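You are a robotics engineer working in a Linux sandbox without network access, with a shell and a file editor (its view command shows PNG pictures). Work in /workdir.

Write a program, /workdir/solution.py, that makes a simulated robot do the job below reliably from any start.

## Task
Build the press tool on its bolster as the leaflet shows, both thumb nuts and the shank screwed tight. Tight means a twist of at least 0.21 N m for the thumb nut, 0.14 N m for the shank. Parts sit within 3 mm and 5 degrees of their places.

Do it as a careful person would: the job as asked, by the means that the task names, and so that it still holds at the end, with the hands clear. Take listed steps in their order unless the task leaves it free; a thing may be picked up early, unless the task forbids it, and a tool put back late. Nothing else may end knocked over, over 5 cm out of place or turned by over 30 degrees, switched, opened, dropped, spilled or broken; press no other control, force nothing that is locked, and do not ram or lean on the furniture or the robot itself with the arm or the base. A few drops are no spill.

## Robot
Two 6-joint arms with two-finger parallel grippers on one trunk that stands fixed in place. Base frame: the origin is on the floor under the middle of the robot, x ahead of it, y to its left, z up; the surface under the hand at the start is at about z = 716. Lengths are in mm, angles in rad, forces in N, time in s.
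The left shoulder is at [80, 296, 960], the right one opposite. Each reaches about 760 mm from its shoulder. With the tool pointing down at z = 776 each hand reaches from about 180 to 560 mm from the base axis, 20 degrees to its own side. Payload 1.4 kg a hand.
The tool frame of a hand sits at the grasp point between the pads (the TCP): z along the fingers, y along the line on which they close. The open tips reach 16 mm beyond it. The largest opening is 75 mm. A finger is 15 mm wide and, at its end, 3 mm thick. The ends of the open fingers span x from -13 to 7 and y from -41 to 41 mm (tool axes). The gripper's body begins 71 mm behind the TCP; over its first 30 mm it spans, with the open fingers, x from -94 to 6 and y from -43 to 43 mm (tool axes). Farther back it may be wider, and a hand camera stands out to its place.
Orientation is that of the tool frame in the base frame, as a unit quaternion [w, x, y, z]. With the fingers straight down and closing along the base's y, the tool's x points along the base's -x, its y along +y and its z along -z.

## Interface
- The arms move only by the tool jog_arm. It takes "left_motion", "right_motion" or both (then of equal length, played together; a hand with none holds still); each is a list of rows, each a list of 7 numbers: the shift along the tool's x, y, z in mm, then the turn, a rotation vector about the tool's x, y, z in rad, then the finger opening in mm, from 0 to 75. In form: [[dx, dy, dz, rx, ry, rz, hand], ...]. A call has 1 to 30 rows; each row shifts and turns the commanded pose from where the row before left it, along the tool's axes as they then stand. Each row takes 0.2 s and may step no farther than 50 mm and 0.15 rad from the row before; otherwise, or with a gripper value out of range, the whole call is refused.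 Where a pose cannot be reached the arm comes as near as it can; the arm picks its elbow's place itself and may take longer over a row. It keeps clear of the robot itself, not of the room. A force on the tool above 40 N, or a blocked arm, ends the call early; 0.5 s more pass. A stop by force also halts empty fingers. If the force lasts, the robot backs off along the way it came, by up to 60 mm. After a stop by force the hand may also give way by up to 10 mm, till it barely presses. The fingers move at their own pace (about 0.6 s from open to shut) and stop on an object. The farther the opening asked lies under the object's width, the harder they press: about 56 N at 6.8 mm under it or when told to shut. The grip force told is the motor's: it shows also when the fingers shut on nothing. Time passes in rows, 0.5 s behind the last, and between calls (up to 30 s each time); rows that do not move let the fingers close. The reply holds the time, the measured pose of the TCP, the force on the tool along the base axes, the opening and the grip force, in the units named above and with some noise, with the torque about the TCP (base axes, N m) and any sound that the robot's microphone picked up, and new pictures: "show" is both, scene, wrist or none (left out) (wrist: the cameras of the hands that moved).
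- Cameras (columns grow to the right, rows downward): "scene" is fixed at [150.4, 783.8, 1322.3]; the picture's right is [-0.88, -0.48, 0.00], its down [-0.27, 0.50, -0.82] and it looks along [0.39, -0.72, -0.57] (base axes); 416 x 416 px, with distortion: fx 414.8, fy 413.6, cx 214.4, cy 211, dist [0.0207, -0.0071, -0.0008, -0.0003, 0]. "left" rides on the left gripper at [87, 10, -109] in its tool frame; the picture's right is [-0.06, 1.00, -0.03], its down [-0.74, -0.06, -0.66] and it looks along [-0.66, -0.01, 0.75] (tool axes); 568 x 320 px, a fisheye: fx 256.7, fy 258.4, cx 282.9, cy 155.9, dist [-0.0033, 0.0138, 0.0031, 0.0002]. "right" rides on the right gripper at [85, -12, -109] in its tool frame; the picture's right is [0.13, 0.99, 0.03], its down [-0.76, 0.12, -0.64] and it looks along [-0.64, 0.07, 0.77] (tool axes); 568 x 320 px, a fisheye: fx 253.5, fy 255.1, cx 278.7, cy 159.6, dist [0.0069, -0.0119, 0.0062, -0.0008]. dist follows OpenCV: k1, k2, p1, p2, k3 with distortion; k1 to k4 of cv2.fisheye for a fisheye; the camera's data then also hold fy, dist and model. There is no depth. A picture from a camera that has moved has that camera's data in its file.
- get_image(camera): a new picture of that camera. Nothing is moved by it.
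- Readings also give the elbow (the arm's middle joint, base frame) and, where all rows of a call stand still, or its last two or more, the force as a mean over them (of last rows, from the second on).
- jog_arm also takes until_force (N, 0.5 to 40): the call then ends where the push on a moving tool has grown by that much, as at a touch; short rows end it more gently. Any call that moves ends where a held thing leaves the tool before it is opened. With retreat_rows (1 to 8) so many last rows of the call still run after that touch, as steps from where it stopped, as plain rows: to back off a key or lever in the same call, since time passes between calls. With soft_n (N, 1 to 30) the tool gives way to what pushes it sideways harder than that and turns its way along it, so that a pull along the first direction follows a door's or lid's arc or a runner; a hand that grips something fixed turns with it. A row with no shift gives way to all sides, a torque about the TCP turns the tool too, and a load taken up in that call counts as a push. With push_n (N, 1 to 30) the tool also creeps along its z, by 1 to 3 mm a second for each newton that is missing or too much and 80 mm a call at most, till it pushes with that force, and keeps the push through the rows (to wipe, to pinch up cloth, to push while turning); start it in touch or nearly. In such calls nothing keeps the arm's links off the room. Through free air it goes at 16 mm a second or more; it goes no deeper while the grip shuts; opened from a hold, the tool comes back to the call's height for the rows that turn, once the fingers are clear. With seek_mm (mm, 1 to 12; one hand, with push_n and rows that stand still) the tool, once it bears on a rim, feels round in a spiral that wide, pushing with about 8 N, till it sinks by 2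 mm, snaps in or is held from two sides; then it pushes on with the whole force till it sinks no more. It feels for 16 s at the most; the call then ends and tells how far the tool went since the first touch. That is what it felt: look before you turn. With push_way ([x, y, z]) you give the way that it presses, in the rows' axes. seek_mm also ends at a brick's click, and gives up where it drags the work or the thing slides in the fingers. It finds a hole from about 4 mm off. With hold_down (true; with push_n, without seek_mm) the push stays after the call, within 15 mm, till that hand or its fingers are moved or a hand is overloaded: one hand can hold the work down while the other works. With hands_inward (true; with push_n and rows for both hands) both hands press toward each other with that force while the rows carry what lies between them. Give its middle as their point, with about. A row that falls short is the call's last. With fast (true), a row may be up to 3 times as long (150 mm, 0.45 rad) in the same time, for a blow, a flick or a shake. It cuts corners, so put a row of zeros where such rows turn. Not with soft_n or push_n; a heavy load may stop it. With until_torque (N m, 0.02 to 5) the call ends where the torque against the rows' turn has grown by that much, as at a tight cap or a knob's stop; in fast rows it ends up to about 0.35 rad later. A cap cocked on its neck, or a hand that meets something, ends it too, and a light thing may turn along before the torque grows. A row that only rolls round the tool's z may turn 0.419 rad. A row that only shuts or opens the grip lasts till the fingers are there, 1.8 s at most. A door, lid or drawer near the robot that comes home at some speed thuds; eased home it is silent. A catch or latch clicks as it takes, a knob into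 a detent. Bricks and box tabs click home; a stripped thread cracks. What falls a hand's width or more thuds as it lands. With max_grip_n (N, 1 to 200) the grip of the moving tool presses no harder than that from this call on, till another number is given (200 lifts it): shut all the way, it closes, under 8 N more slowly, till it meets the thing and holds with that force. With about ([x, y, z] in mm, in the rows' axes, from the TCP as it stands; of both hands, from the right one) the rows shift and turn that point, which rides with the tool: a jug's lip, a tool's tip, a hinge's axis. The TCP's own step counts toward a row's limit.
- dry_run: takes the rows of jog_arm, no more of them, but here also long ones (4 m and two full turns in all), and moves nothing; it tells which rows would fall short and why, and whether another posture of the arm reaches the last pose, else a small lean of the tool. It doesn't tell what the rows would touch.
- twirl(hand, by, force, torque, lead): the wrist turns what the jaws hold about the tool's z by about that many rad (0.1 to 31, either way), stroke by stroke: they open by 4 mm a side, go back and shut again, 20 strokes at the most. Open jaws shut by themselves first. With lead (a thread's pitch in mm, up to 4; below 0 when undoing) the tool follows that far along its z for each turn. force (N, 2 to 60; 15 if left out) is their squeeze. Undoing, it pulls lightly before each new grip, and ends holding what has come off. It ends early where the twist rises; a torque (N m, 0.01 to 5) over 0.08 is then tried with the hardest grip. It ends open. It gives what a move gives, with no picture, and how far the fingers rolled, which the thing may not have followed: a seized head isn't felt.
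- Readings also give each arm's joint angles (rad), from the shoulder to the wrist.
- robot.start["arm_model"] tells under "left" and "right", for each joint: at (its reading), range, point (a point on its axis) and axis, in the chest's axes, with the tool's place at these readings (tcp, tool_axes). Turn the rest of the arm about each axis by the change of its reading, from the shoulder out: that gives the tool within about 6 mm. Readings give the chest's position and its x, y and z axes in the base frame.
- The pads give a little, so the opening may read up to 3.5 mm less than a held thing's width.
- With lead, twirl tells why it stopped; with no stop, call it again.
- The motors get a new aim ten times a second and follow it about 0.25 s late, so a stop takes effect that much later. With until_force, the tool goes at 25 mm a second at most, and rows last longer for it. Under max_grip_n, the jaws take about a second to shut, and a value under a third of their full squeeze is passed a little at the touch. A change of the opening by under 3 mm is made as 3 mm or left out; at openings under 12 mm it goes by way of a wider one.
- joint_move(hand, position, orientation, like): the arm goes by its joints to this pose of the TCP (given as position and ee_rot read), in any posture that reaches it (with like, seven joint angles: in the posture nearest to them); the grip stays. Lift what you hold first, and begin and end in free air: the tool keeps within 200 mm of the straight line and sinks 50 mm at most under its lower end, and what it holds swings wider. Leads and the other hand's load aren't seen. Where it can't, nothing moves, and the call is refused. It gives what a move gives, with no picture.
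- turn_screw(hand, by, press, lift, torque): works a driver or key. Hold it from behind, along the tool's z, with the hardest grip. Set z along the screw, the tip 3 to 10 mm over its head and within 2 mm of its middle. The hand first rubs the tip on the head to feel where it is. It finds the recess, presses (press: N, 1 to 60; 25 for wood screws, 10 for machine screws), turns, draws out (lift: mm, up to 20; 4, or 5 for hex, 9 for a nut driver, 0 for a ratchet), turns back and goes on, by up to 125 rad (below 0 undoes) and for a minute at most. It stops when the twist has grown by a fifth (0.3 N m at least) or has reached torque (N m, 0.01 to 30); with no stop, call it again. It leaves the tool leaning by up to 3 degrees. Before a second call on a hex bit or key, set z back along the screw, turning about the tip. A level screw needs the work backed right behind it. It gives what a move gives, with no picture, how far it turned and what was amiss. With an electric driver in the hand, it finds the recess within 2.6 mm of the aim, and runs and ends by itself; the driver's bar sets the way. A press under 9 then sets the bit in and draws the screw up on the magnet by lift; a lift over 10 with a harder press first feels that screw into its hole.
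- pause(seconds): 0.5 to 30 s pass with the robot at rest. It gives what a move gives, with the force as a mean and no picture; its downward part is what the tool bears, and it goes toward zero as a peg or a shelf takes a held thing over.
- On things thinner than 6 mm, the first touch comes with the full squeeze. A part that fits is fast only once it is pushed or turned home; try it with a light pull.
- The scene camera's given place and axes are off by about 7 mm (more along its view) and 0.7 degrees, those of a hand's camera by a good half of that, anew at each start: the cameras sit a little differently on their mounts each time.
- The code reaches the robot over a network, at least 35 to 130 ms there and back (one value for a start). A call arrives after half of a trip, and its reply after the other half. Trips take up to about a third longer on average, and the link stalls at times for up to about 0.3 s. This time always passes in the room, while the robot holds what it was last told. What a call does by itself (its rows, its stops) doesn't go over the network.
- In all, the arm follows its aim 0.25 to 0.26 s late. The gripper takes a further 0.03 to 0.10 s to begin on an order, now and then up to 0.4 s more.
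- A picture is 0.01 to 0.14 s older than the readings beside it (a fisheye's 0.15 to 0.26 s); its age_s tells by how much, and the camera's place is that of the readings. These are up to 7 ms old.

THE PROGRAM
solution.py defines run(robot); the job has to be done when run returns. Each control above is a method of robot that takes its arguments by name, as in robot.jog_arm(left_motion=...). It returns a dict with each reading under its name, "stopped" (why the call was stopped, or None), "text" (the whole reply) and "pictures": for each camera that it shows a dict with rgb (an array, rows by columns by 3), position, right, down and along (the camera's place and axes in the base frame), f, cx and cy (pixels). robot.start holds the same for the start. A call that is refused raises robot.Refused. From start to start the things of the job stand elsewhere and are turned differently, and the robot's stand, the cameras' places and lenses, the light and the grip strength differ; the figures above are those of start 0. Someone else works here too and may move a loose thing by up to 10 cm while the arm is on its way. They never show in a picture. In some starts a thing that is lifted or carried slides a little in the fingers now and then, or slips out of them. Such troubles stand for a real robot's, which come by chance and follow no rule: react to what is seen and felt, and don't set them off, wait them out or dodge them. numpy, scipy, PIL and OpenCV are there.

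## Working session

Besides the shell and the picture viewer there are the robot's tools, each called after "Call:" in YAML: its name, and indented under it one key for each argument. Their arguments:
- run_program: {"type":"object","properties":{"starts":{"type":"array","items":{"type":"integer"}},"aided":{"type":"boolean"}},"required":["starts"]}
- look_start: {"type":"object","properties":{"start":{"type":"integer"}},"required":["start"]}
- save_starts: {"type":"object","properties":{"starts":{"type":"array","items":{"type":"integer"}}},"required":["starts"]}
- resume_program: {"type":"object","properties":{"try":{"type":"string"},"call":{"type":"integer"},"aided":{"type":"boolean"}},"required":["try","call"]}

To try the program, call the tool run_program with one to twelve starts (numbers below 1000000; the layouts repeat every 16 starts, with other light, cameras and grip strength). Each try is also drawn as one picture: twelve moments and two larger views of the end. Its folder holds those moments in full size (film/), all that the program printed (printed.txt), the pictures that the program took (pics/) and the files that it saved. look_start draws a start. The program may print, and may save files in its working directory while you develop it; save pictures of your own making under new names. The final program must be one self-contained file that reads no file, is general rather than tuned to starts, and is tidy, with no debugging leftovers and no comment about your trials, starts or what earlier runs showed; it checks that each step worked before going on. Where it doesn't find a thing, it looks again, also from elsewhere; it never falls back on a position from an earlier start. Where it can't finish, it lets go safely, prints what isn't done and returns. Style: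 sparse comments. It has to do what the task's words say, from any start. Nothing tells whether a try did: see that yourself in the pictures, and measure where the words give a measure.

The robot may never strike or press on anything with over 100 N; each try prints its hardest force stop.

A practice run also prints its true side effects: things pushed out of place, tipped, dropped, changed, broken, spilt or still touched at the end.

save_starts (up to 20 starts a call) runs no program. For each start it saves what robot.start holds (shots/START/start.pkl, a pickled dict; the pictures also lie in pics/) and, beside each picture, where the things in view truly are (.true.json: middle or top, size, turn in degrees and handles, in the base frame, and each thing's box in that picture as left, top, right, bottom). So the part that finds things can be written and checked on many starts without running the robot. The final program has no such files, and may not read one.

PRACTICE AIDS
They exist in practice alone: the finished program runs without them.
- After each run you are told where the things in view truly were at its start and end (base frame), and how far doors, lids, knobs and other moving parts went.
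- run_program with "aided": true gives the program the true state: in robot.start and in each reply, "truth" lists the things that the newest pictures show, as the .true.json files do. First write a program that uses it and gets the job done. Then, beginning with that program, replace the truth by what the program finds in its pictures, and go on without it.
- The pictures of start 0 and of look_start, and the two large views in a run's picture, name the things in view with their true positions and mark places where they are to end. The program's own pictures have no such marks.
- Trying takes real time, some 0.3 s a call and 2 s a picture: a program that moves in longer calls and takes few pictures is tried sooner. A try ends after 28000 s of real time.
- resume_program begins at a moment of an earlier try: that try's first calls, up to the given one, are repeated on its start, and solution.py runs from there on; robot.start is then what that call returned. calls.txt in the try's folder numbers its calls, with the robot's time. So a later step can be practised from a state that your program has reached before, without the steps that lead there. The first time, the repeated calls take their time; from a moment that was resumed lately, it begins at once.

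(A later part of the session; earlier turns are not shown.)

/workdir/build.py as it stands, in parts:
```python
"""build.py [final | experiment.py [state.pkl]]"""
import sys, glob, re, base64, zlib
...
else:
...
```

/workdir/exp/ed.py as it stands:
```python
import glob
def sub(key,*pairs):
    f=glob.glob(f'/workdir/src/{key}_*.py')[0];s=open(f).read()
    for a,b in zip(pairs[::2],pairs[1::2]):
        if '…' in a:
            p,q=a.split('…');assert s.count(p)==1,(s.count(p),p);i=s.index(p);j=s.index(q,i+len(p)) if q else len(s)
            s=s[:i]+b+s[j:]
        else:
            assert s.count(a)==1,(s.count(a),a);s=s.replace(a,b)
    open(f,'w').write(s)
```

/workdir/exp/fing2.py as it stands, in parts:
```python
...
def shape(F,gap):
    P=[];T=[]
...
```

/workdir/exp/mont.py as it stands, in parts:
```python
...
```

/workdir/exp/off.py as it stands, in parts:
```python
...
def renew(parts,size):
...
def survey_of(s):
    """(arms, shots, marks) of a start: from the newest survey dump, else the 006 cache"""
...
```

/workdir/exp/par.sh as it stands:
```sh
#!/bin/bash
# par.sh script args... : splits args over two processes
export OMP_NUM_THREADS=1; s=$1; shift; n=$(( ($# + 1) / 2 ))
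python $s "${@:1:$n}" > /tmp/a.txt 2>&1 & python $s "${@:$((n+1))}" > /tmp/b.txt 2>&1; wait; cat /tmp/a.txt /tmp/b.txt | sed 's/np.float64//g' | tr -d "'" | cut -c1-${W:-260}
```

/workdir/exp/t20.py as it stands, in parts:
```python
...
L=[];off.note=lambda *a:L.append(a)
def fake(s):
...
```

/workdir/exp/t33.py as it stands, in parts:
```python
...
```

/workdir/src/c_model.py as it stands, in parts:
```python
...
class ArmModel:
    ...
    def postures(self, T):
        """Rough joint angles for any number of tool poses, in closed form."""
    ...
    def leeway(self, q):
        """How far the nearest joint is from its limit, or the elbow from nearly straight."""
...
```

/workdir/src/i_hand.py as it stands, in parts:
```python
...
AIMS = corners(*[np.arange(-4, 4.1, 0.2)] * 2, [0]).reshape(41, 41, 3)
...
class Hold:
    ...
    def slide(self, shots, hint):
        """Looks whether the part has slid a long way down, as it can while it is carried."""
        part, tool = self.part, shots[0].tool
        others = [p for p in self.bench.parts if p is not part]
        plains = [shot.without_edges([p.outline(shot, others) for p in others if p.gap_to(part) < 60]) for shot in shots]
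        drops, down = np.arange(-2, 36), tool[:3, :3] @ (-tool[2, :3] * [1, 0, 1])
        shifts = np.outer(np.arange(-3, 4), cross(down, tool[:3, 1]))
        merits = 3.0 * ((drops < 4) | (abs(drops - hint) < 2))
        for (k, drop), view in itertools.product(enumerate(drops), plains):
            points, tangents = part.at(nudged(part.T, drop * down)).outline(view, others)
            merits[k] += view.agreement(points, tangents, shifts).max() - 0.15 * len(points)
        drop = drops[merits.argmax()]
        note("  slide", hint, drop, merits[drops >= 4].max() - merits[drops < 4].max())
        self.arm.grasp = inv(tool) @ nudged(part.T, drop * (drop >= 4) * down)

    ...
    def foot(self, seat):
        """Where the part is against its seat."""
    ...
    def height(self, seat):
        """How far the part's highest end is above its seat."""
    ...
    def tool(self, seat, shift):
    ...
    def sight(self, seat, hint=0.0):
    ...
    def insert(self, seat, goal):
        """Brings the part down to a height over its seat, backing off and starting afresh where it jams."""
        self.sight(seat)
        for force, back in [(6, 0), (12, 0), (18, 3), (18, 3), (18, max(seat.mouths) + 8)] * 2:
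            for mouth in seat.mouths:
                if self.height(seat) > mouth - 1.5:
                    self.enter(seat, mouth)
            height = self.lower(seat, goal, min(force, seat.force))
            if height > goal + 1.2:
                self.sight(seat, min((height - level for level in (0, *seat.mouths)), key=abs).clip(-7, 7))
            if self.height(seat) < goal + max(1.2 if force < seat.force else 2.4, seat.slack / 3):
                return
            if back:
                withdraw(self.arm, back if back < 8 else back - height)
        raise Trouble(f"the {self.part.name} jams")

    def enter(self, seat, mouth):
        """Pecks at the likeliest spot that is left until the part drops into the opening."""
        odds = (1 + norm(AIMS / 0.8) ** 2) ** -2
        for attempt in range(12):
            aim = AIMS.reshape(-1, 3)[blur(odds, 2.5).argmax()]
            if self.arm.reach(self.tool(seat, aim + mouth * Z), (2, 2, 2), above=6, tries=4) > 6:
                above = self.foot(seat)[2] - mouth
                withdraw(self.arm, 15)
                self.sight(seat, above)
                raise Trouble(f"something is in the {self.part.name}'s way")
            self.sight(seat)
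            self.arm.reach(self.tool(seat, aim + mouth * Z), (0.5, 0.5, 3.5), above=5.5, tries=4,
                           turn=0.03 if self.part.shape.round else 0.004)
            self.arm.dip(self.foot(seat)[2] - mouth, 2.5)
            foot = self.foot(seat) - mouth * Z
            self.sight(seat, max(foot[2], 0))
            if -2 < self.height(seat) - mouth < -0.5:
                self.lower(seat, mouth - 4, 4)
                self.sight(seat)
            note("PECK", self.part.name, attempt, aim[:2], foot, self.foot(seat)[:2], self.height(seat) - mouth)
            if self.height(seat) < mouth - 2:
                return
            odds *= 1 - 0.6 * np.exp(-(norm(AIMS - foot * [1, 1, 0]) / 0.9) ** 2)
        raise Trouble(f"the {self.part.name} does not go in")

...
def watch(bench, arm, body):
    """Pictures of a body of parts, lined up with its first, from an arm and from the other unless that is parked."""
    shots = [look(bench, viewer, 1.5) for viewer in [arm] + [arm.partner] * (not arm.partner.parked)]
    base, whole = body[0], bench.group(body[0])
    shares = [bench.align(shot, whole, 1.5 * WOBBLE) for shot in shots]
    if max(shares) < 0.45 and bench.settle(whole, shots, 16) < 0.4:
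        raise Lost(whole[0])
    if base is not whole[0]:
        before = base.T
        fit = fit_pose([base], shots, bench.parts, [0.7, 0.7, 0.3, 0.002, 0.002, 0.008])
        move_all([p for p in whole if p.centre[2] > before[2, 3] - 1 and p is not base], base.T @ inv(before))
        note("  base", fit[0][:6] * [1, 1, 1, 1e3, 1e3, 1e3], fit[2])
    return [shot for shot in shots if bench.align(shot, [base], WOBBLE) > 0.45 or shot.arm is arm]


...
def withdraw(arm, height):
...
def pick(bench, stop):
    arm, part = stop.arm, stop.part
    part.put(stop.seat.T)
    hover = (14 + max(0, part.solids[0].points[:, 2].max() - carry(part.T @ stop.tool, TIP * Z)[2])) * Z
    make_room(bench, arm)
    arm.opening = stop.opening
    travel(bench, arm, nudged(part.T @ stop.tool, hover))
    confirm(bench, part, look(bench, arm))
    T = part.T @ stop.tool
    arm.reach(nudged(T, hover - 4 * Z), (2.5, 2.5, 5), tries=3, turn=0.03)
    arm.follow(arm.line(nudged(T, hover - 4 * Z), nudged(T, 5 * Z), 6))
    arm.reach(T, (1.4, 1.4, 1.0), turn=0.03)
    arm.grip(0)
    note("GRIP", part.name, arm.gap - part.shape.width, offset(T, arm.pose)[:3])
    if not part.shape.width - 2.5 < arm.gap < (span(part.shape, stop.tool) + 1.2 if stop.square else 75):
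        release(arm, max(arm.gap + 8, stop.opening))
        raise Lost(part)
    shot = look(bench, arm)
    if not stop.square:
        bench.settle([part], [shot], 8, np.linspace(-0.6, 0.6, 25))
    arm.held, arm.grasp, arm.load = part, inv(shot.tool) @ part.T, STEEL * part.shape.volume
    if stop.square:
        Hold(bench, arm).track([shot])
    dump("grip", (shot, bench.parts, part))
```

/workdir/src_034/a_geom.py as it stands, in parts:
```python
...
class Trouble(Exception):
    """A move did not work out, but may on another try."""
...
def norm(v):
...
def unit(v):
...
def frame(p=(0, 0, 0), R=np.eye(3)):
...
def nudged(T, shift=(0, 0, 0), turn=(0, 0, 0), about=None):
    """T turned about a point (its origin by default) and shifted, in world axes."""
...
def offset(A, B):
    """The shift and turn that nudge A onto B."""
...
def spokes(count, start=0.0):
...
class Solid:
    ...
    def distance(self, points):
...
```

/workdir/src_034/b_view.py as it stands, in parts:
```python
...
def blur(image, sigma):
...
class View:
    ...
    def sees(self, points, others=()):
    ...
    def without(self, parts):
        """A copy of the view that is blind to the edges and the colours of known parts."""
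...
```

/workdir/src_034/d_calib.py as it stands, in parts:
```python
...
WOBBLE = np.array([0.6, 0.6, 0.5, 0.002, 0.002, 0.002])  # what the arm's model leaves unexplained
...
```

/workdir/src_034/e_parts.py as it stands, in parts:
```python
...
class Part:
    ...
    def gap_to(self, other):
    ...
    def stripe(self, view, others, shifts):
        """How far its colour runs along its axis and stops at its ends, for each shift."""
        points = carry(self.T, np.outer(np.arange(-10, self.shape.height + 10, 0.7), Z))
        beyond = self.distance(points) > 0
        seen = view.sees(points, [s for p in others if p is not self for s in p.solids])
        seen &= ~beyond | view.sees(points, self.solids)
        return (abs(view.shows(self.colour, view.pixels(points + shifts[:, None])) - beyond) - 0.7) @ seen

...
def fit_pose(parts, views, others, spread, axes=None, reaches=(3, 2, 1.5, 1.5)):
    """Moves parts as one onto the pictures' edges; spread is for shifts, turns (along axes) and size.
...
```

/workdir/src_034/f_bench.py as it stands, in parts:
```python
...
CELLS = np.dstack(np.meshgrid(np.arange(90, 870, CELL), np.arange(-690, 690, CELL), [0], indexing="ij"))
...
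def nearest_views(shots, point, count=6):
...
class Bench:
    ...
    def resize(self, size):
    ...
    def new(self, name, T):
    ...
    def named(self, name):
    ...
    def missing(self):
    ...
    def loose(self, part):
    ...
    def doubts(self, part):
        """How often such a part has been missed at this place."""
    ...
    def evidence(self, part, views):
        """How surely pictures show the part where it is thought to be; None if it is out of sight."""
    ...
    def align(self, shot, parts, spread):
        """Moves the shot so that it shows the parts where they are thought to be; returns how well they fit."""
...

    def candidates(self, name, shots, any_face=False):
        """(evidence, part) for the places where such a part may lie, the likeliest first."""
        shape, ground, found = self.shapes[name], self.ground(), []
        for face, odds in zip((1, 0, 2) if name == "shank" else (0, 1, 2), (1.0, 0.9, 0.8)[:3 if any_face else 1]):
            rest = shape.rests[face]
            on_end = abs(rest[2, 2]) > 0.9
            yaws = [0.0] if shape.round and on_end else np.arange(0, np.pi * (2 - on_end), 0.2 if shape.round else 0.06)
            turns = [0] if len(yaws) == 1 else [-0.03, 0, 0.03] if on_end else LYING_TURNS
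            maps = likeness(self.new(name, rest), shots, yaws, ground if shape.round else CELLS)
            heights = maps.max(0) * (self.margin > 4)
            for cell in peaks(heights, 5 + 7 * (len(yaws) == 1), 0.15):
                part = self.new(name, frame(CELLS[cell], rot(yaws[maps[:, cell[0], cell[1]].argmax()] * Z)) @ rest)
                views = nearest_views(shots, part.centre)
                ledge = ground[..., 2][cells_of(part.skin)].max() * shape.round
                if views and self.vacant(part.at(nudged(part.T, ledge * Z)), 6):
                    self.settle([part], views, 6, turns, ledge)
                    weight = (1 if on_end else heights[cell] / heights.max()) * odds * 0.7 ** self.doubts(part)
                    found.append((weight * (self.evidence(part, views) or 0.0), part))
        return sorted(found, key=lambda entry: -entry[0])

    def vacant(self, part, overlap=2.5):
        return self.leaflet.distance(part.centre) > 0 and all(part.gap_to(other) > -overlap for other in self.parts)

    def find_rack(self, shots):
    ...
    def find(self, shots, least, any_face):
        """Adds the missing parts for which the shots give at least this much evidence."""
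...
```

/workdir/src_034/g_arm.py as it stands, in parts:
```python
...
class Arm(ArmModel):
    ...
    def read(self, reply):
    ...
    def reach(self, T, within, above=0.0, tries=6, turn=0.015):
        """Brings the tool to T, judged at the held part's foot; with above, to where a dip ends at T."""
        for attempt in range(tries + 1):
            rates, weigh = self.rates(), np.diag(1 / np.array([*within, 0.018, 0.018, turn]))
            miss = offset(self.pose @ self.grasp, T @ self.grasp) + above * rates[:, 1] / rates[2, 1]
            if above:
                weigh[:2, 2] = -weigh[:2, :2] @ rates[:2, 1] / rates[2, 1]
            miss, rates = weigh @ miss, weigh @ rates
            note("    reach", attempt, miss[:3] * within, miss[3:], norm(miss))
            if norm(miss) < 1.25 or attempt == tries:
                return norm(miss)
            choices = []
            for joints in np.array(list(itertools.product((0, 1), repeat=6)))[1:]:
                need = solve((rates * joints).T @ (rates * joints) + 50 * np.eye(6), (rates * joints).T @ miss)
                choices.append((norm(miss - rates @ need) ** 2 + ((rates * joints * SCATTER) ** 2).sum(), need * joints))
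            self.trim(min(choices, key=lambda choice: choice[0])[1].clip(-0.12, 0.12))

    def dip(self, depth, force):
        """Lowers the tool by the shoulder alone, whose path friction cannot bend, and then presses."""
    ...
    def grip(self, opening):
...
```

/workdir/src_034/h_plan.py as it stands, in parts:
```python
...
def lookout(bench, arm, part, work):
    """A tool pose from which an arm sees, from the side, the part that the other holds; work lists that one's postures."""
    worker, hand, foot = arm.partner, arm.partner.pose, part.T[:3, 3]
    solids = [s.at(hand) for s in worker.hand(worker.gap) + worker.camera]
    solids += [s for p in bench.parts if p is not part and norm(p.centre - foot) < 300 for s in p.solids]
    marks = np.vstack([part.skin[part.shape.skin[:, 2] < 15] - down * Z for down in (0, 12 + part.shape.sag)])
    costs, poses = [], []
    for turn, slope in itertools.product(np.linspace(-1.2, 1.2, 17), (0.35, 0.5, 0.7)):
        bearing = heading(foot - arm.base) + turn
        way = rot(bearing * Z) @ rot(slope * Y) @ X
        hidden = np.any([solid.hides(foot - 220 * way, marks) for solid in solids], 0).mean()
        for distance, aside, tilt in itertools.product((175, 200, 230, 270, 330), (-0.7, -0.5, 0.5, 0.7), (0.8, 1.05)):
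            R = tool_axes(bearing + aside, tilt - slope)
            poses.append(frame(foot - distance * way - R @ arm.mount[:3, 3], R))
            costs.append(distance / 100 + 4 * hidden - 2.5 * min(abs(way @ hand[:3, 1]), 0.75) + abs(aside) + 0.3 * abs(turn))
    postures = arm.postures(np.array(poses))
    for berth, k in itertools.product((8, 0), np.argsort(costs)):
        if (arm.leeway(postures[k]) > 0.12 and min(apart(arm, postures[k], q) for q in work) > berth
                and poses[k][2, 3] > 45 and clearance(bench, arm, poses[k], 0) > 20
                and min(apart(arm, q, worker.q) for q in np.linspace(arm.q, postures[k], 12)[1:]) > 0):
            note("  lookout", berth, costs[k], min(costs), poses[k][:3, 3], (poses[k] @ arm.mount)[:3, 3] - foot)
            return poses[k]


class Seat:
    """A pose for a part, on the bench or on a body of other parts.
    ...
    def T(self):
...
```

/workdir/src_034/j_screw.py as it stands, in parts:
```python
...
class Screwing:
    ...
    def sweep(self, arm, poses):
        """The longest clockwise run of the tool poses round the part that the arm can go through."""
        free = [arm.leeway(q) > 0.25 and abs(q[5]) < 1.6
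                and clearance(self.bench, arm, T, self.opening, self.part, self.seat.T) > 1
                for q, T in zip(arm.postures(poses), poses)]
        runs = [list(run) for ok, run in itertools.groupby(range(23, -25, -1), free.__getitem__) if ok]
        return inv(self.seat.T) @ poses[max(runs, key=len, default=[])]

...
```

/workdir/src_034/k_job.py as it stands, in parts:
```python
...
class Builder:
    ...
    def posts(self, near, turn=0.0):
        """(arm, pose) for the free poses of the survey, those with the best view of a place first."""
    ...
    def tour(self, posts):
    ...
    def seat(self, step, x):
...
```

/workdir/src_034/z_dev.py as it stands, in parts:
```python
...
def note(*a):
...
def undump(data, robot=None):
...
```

```bash
cd /workdir/exp; cat > _e.py <<'EOF'
from ed import sub
sub('e', '''        seen &= ~beyond | view.sees(points, self.solids)
''', '''        seen &= (~beyond | view.sees(points, self.solids)) & (abs(unit(points - view.eye) @ self.T[:3, 2]) < 0.8)
''')
sub('f', '''    def candidates(self, name''', '''    def holes(self, shape):
        """(rack, pose against it, depth) for the rack's empty holes in which such a part can stand."""
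        for rack in self.named("rack") * shape.round:
            for x, y, diameter, floor, top in rack.shape.bores:
                *_, width, _, length = shape.rounds[-1]
                depth = min(length, top - floor)
                pose = frame([x, y, top - depth])
                if 1 < diameter - width < 3 and all(norm(p.centre[:2] - (rack.T @ pose)[:2, 3]) > 15 for p in self.parts):
                    yield rack, pose, depth

    def candidates(self, name''',
'''        return sorted(found, key=lambda entry: -entry[0])

    def vacant(self, part, overlap=2.5):
        return self.leaflet.distance(part.centre) > 0 and all(part.gap_to(other) > -overlap for other in self.parts)
''', '''        for rack, pose, _ in list(self.holes(shape)) * any_face:
            part = self.new(name, rack.T @ pose)
            views = nearest_views(shots, part.centre)
            fit_pose([part], views, self.parts, [0.7, 0.7, 0, 0.03, 0.03, 0])
            found.append((0.7 ** self.doubts(part) * (self.evidence(part, views) or 0.0), part))
        return sorted(found, key=lambda entry: -entry[0])

    def vacant(self, part, overlap=2.5):
        hosts = [rack for rack, pose, _ in self.holes(part.shape) if norm(offset(rack.T @ pose, part.T)[:3]) < 4]
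        return self.leaflet.distance(part.centre) > 0 and all(part.gap_to(p) > -overlap for p in self.parts if p not in hosts)
''')
sub('h', '''    for rack in bench.named("rack") * shape.round:…

def plan(''', '''    return seats + [Seat(pose, [rack], [depth]) for rack, pose, depth in bench.holes(shape)]
''',
'''    worker, hand, foot = arm.partner, arm.partner.pose, part.T[:3, 3]
''','''    worker, hand, foot = arm.partner, arm.partner.pose, part.T[:3, 3] - part.shape.sag * Z
''')
sub('g', '''        """Brings the tool to T, judged at the held part's foot; with above, to where a dip ends at T."""
        for attempt in range(tries + 1):
''', '''        """Brings the tool to T, judged at the held part's foot; with above, to where a dip ends at T.

        Returns the height by which something holds it up, if anything does.
        """
        habit, heights = (self.habit.copy(), self.habit_cov.copy()), [0.0, 0.0]
        for attempt in range(tries + 1):
''', '''            if above:
                weigh[:2, 2]''', '''            heights.append(-miss[2])
            if min(heights[-3:]) > max(1.25 * within[2] + 1.5, 0.6 * heights[-3]):
                self.habit, self.habit_cov = habit
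                note("!! held up", np.array(heights[2:]))
                return heights[-1]
            if above:
                weigh[:2, 2]''', '''                return norm(miss)
''', '''                return 0.0
''')
sub('i', '''            for mouth in seat.mouths:
                if self.height(seat) > mouth - 1.5:
                    self.enter(seat, mouth)
''', '''            self.enter(seat)
''', '''    def enter(self, seat, mouth):…            foot = self.foot(seat) - mouth * Z
''', '''    def enter(self, seat):
        """Pecks at the likeliest spot that is left until the part has dropped into each opening."""
        arm, odds = self.arm, {mouth: (1 + norm(AIMS / 0.8) ** 2) ** -2 for mouth in seat.mouths}
        for attempt in range(9 + 4 * len(seat.mouths)):
            mouth = next((mouth for mouth in seat.mouths if self.height(seat) > mouth - 2), None)
            if mouth is None:
                return
            aim = AIMS.reshape(-1, 3)[blur(odds[mouth], 2.5).argmax()] + mouth * Z
            if arm.reach(self.tool(seat, aim), (2, 2, 2), above=6, tries=4):
                above = self.foot(seat)[2] - seat.mouths[0]
                withdraw(arm, 15 * (above > -2))
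                self.sight(seat, max(above, 0))
                continue
            self.sight(seat)
            if arm.reach(self.tool(seat, aim), (0.5, 0.5, 3.5), above=5.5, tries=4, turn=0.03 if self.part.shape.round else 0.004):
                continue
            arm.dip(max(0, self.foot(seat)[2] - mouth), 2.5)
''', '''            if self.height(seat) < mouth - 2:
                return
            odds *= 1 - 0.6''', '''            if self.height(seat) > mouth - 2:
                odds[mouth] *= 1 - 0.6''',
'''merits = 3.0 * ((drops < 4)''', '''merits = 6 / len(shots) * ((drops < 4)''',
'''    return [shot for shot in shots if bench.align(shot, [base], WOBBLE) > 0.45 or shot.arm is arm]
''', '''    return [shot for shot, share in zip(shots, shares) if max(bench.align(shot, [base], WOBBLE), share) > 0.45 or shot.arm is arm]
''', '''    arm.reach(T, (1.4, 1.4, 1.0), turn=0.03)
    arm.grip(0)
''', '''    if arm.reach(T, (1.4, 1.4, 1.0), turn=0.03) > 5:
        withdraw(arm, hover[2])
        raise Trouble(f"the fingers do not get down to the {part.name}")
    arm.grip(0)
''')
sub('j', '''        free = [arm.leeway(q) > 0.25 and abs(q[5]) < 1.6
''', '''        free = [arm.leeway(q) > 0.25 and abs(q[5]) < 1.6 and arm.leeway(arm.postures(nudged(T, 50 * Z))) > 0
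''')
EOF
python _e.py; cd ..; python build.py; cd exp; export OMP_NUM_THREADS=1; time ./par.sh t20.py 96 97 98 3 100 5 102 7 104 9 10 11 108 109 110 111 | grep -o -E "^[0-9]+ |\[[0-9A-Za-z]+\]|FAIL" | tr '\n' ' '
```

```text
2374 lines 121685 bytes
0  [12l12] [12l12] [12l12] 1  [12l12] [12l12] [13r12] 2  FAIL FAIL [7r30] [8r30] 3  [13r12] [12l12] [11r12] 4  [10r18] [9r18] [11r24] 5  [13r12] [12l12] [12r12] 6  [10l30] [13l12] [9l18] 7  [12r12] [12l12] [13r12] 8  [10l12] [11l12] [10l12] 9  [12r12] [12l12] [12r12] 10  [12r12] [12r12] [12r12] 11  [12r12] [12r12] [12r12] 12  [7l30] [11l12] [8l24] 13  [12r12] [12r12] [13r12] 14  [12r12] [13r12] [12r12] 15  [12l12] [13l12] [12l12] 
real	2m4.796s
user	3m59.049s
sys	0m0.629s
```

```bash
cd /workdir/exp; export OMP_NUM_THREADS=1; cat > t62.py <<'EOF'
from t20 import *
for s in map(int,sys.argv[1:]):
    arms,bench=fake(s);shots=survey_of(s)[1];out=[];t=time.time()
    for part in [p for p in bench.parts if p.name in ('dowel','pillar')][::2]:
        bench.parts.remove(part);near=part.centre*[1,1,0]
        order=sorted(shots,key=lambda h:norm(h.eye-near)+400*(1-h.sees(near+50*spokes(6)).mean()));res='none'
        del L[:]
        bench.find(order[:6],.32,True)
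        c=[l for l in L if l[0]=='cand']
        if part.name not in bench.missing():
            new=bench.parts.pop();res=f'd{norm(new.centre-part.centre):.1f}'
        out.append(part.name[:4]+':'+res+str([float(x[2]) for x in c[:3]]))
        bench.parts.append(part)
    print(s%16,round(time.time()-t),*out,flush=True)
EOF
./par.sh t62.py 96 97 3 5; cat > t63.py <<'EOF'
from off import *
import off
off.note=print
for f in sorted(glob.glob('../runs/034_start215/12*_confirm.pkl')):
    shot,parts,part=undump(open(f,'rb').read())
    b=object.__new__(Bench);b.parts=parts
    print(f,part.name,b.evidence(part,[shot]))
EOF
python t63.py; time ./par.sh t33.py 96 97 98 3 100 5 102 7 104 9 10 11 108 109 110 111
```

```text
0 4 dowe:none[0.46, 0.3, 0.17] pill:d408.8[0.72, 0.6, 0.5]
1 3 dowe:d375.4[0.41, 0.22, 0.17] pill:d488.9[0.78, 0.66, 0.58]
3 3 dowe:none[0.32, 0.1, 0.09] pill:d407.8[0.84, 0.64, 0.37]
5 3 dowe:d500.0[0.33, 0.3, 0.18] pill:d401.7[0.84, 0.84, 0.8]
../runs/034_start215/1216_confirm.pkl shank 0.5264455864172769
../runs/034_start215/1236_confirm.pkl shank 0.4295846422404198
../runs/034_start215/1295_confirm.pkl shank 0.41432438539473765
96 23 0.933   | head plate 0.24 326,-246*; shank 0.19 784,661,12*
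97 23 0.971   | thin punch 0.41 494,213; bush 0.34 249,39*; spacer 0.25 171,533*; spacer 0.24 257,266*; shank 0.18 143,359,12*; thumb nut 0.16 878,611*
98 23 0.971   | 
3 21 0.967   | thin punch 0.43 330,407
100 24 0.955   | thin punch 0.43 600,24; shank 0.31 812,644,12*; thumb nut 0.18 686,271*
5 23 0.967   | head plate 0.28 338,-190*; thin punch 0.44 601,164; spacer 0.31 283,150*; shank 0.25 496,-697,12*; shank 0.24 520,-695,12*; shank 0.23 433,-697,12*; thumb nut 0.2 519,-694*; shank 0.16 566,-694,12*
102 25 0.997   | 
7 21 0.985   | shank 0.24 537,-694,12*; shank 0.22 419,-699,12*
104 25 0.974  bush 0.38 476,586; bush 0.37 631,268 | head plate 0.34 409,-25*; thin punch 0.47 369,466
9 23 0.971   | head plate 0.16 687,-640*
10 21 0.966   | thin punch 0.45 536,111; bush 0.23 358,-114*; thumb nut 0.2 654,-205*; thumb nut 0.16 691,61*
11 21 0.992   | spacer 0.3 312,117*; shank 0.16 575,-682,12*
108 24 0.97   | 
109 25 0.982   | bush 0.31 432,55*
110 24 0.975   | 
111 25 0.952  thin punch 0.39 247,199; thick punch 0.38 183,283; thin punch 0.31 467,576 | head plate 0.48 258,76*; bush 0.29 270,-20*; spacer 0.28 204,584*
real	3m9.017s
user	5m54.766s
sys	0m7.256s
```

```bash
cd /workdir/exp; export OMP_NUM_THREADS=1; sed -i 's/str(\[float(x\[2\]) for x in c\[:3\]\])/str(part.centre.round())+str([(float(x[2]),x[3].tolist(),bool(x[5])) for x in c[:3]])+"\\n"/' t62.py; ./par.sh t62.py 96 5; grep -n "def renew" -A8 off.py
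```

```text
0 4 dowe:none[541. 248.  31.][(0.46, [646.0, -129.0, 5.0], False), (0.3, [541.0, 247.0, 31.0], True), (0.17, [224.0, -255.0, 27.0], True)]
 pill:d408.8[554. 344.  50.][(0.72, [700.0, 249.0, 7.0], False), (0.6, [650.0, -104.0, 7.0], False), (0.5, [814.0, 656.0, 7.0], True)]

5 3 dowe:d500.0[528. 104.  32.][(0.33, [513.0, 603.0, 5.0], True), (0.3, [527.0, 104.0, 32.0], True), (0.18, [533.0, 592.0, 28.0], True)]
 pill:d401.7[504. 202.  52.][(0.84, [645.0, 100.0, 8.0], False), (0.84, [492.0, 601.0, 8.0], True), (0.8, [203.0, 411.0, 8.0], True)]

55:def renew(parts,size):
56-    shapes={n:Shape(k,size) for n,k in KINDS.items()}
57-    for p in parts:
58-        p.shape=shapes[p.name];p.put(p.T)
59-def fit_dims(name,size,cases,reaches=(3,2,1.5,1.5,1.5),pose_sd=(2,2,1,.006,.006,.03),fixed=()):
60-    """cases: list of (views, part, others): each has its own 6-dof pose; dims shared; + edge bias px"""
61-    kind=KINDS[name];slots=[]
62-    for fi,field in enumerate(('blocks','rounds','bores')):
63-        arr=np.array(getattr(kind,field),float)
```

```bash
cd /workdir/exp; cat > _e.py <<'EOF'
from ed import sub
sub('f', '''    def candidates(self, name, shots, any_face=False):
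        """(evidence, part) for the places where such a part may lie, the likeliest first."""
''', '''    def candidates(self, name, shots, any_face=False, area=True):
        """(evidence, part) for the places in an area of cells where such a part may lie, the likeliest first."""
''', '''(self.margin > 4)
''', '''(self.margin > 4) * area
''', '''    def find(self, shots, least, any_face):''', '''    def find(self, shots, least, any_face, area=True):''',
'''self.candidates(name, views, any_face)]''', '''self.candidates(name, views, any_face, area)]''',
'''found.append((0.7 ** self.doubts(part) * (self''', '''found.append((1.5 * 0.7 ** self.doubts(part) * (self''')
sub('k', '''        for turn, first, last, least in (…                note("SEARCH"''', '''        for turn, first, last, radius, least in SEARCHES:
            if name in bench.missing():
                area = norm(CELLS - near) < radius
                shots += self.tour(self.posts(near, turn)[first:last])
                for _, part in bench.candidates(name, [shot.without(bench.parts) for shot in shots], True, area)[:1]:
                    shots += self.tour(self.posts(part.centre, -0.5)[:3])
                bench.find(shots, least, True, area)
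''', '''# The leaflet's steps''', '''# Rounds of a search: turn of the hand, first and last of the survey's poses, radius searched, evidence asked.
SEARCHES = [(0, 0, 4, 150, 0.32), (0, 4, 10, 280, 0.28), (0, 10, None, np.inf, 0.22), (0.6, 0, None, np.inf, 0.14)]

# The leaflet's steps''')
EOF
python _e.py; cd ..; python build.py; cd exp; export OMP_NUM_THREADS=1; sed -i 's/bench.find(order\[:6\],.32,True)/bench.find(order[:6],.32,True,norm(CELLS-near)<150)/' t62.py; ./par.sh t62.py 96 97 3 5 | grep .; ls ../runs/034_start217/*search*; cat > t64.py <<'EOF'
from off import *
import off
for f in sorted(glob.glob('../runs/034_start217/*_search.pkl'))[:2]:
    shots,b=undump(open(f,'rb').read())
    b.resize(b.size);renew(b.parts,b.size);b.missed=[]
    b.parts=[p for p in b.parts if p.name!='pillar' or not b.loose(p)]
    print(f,len(shots),b.missing(),[p.centre for p in b.named('pillar')])
    V=[s.without(b.parts) for s in shots]
    for n in ('pillar','dowel','thin punch','thick punch','shank'):
        print(n,[(round(e,2),p.centre.round()) for e,p in b.candidates(n,V,True,False)])
EOF
python t64.py
```

```text
2378 lines 121957 bytes
0 4 dowe:d0.1[541. 248.  31.][(0.45, [541.0, 247.0, 31.0], True), (0.39, [697.0, 234.0, 5.0], False), (0.04, [532.0, 245.0, 43.0], False)]
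 pill:d0.4[554. 344.  50.][(0.52, [554.0, 344.0, 50.0], True), (0.07, [541.0, 335.0, 64.0], False), (0.05, [541.0, 335.0, 65.0], False)]
1 3 dowe:none[454. 252.  32.][(0.26, [454.0, 252.0, 32.0], True), (0.02, [530.0, 264.0, 28.0], True), (0.02, [530.0, 263.0, 28.0], True)]
 pill:d0.3[439. 352.  52.][(0.42, [439.0, 352.0, 52.0], True), (0.28, [556.0, 252.0, 8.0], False), (0.2, [551.0, 269.0, 49.0], True)]
3 5 dowe:d0.5[508. 127.  32.][(0.47, [508.0, 126.0, 32.0], True), (0.43, [648.0, 115.0, 5.0], False), (0.35, [650.0, 138.0, 5.0], False)]
 pill:none[519. 227.  52.][(0.87, [657.0, 240.0, 8.0], False), (0.51, [651.0, 151.0, 8.0], False), (0.51, [653.0, 172.0, 8.0], False)]
5 3 dowe:d0.4[528. 104.  32.][(0.45, [527.0, 104.0, 32.0], True), (0.22, [638.0, 148.0, 28.0], True), (0.17, [638.0, 148.0, 28.0], True)]
 pill:d0.3[504. 202.  52.][(0.58, [504.0, 202.0, 52.0], True), (0.48, [641.0, 128.0, 8.0], False), (0.07, [623.0, 187.0, 48.0], True)]
../runs/034_start217/0469_search.pkl
../runs/034_start217/0501_search.pkl
../runs/034_start217/0543_search.pkl
../runs/034_start217/0572_search.pkl
../runs/034_start217/0639_search.pkl
../runs/034_start217/0732_search.pkl
../runs/034_start217/0469_search.pkl 7 ['pillar'] [array([442.38, -90.24,  52.43])]
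pillar [(np.float64(0.73), array([477., 361.,  52.])), (np.float64(-0.02), array([493., 314.,  52.]))]
dowel [(np.float64(-0.01), array([478., 199.,  32.])), (np.float64(-0.01), array([511., 266.,  32.])), (np.float64(-0.01), array([529., 218.,  32.]))]
thin punch [(np.float64(-0.0), array([460., 246.,  27.])), (np.float64(-0.0), array([425., 342.,  27.]))]
thick punch [(np.float64(0.0), array([442., 295.,  27.]))]
shank [(np.float64(0.0), array([478., 200.,  40.])), (np.float64(-0.0), array([530., 218.,  40.])), (np.float64(-0.01), array([512., 266.,  40.]))]
../runs/034_start217/0501_search.pkl 7 ['pillar'] [array([442.38, -90.24,  52.43])]
pillar [(np.float64(0.71), array([477., 361.,  52.])), (np.float64(-0.01), array([494., 314.,  52.]))]
dowel [(np.float64(0.0), array([512., 266.,  32.])), (np.float64(0.0), array([478., 200.,  32.])), (np.float64(-0.01), array([530., 219.,  32.]))]
thin punch [(np.float64(0.01), array([425., 341.,  27.])), (np.float64(0.01), array([461., 247.,  27.]))]
thick punch [(np.float64(0.01), array([443., 294.,  27.]))]
shank [(np.float64(0.01), array([478., 199.,  40.])), (np.float64(0.0), array([529., 219.,  40.])), (np.float64(0.0), array([511., 266.,  40.]))]
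```

```bash
cd /workdir; python build.py && rm -rf src_035 && cp -r src src_035
```

```text
2386 lines 122181 bytes
```

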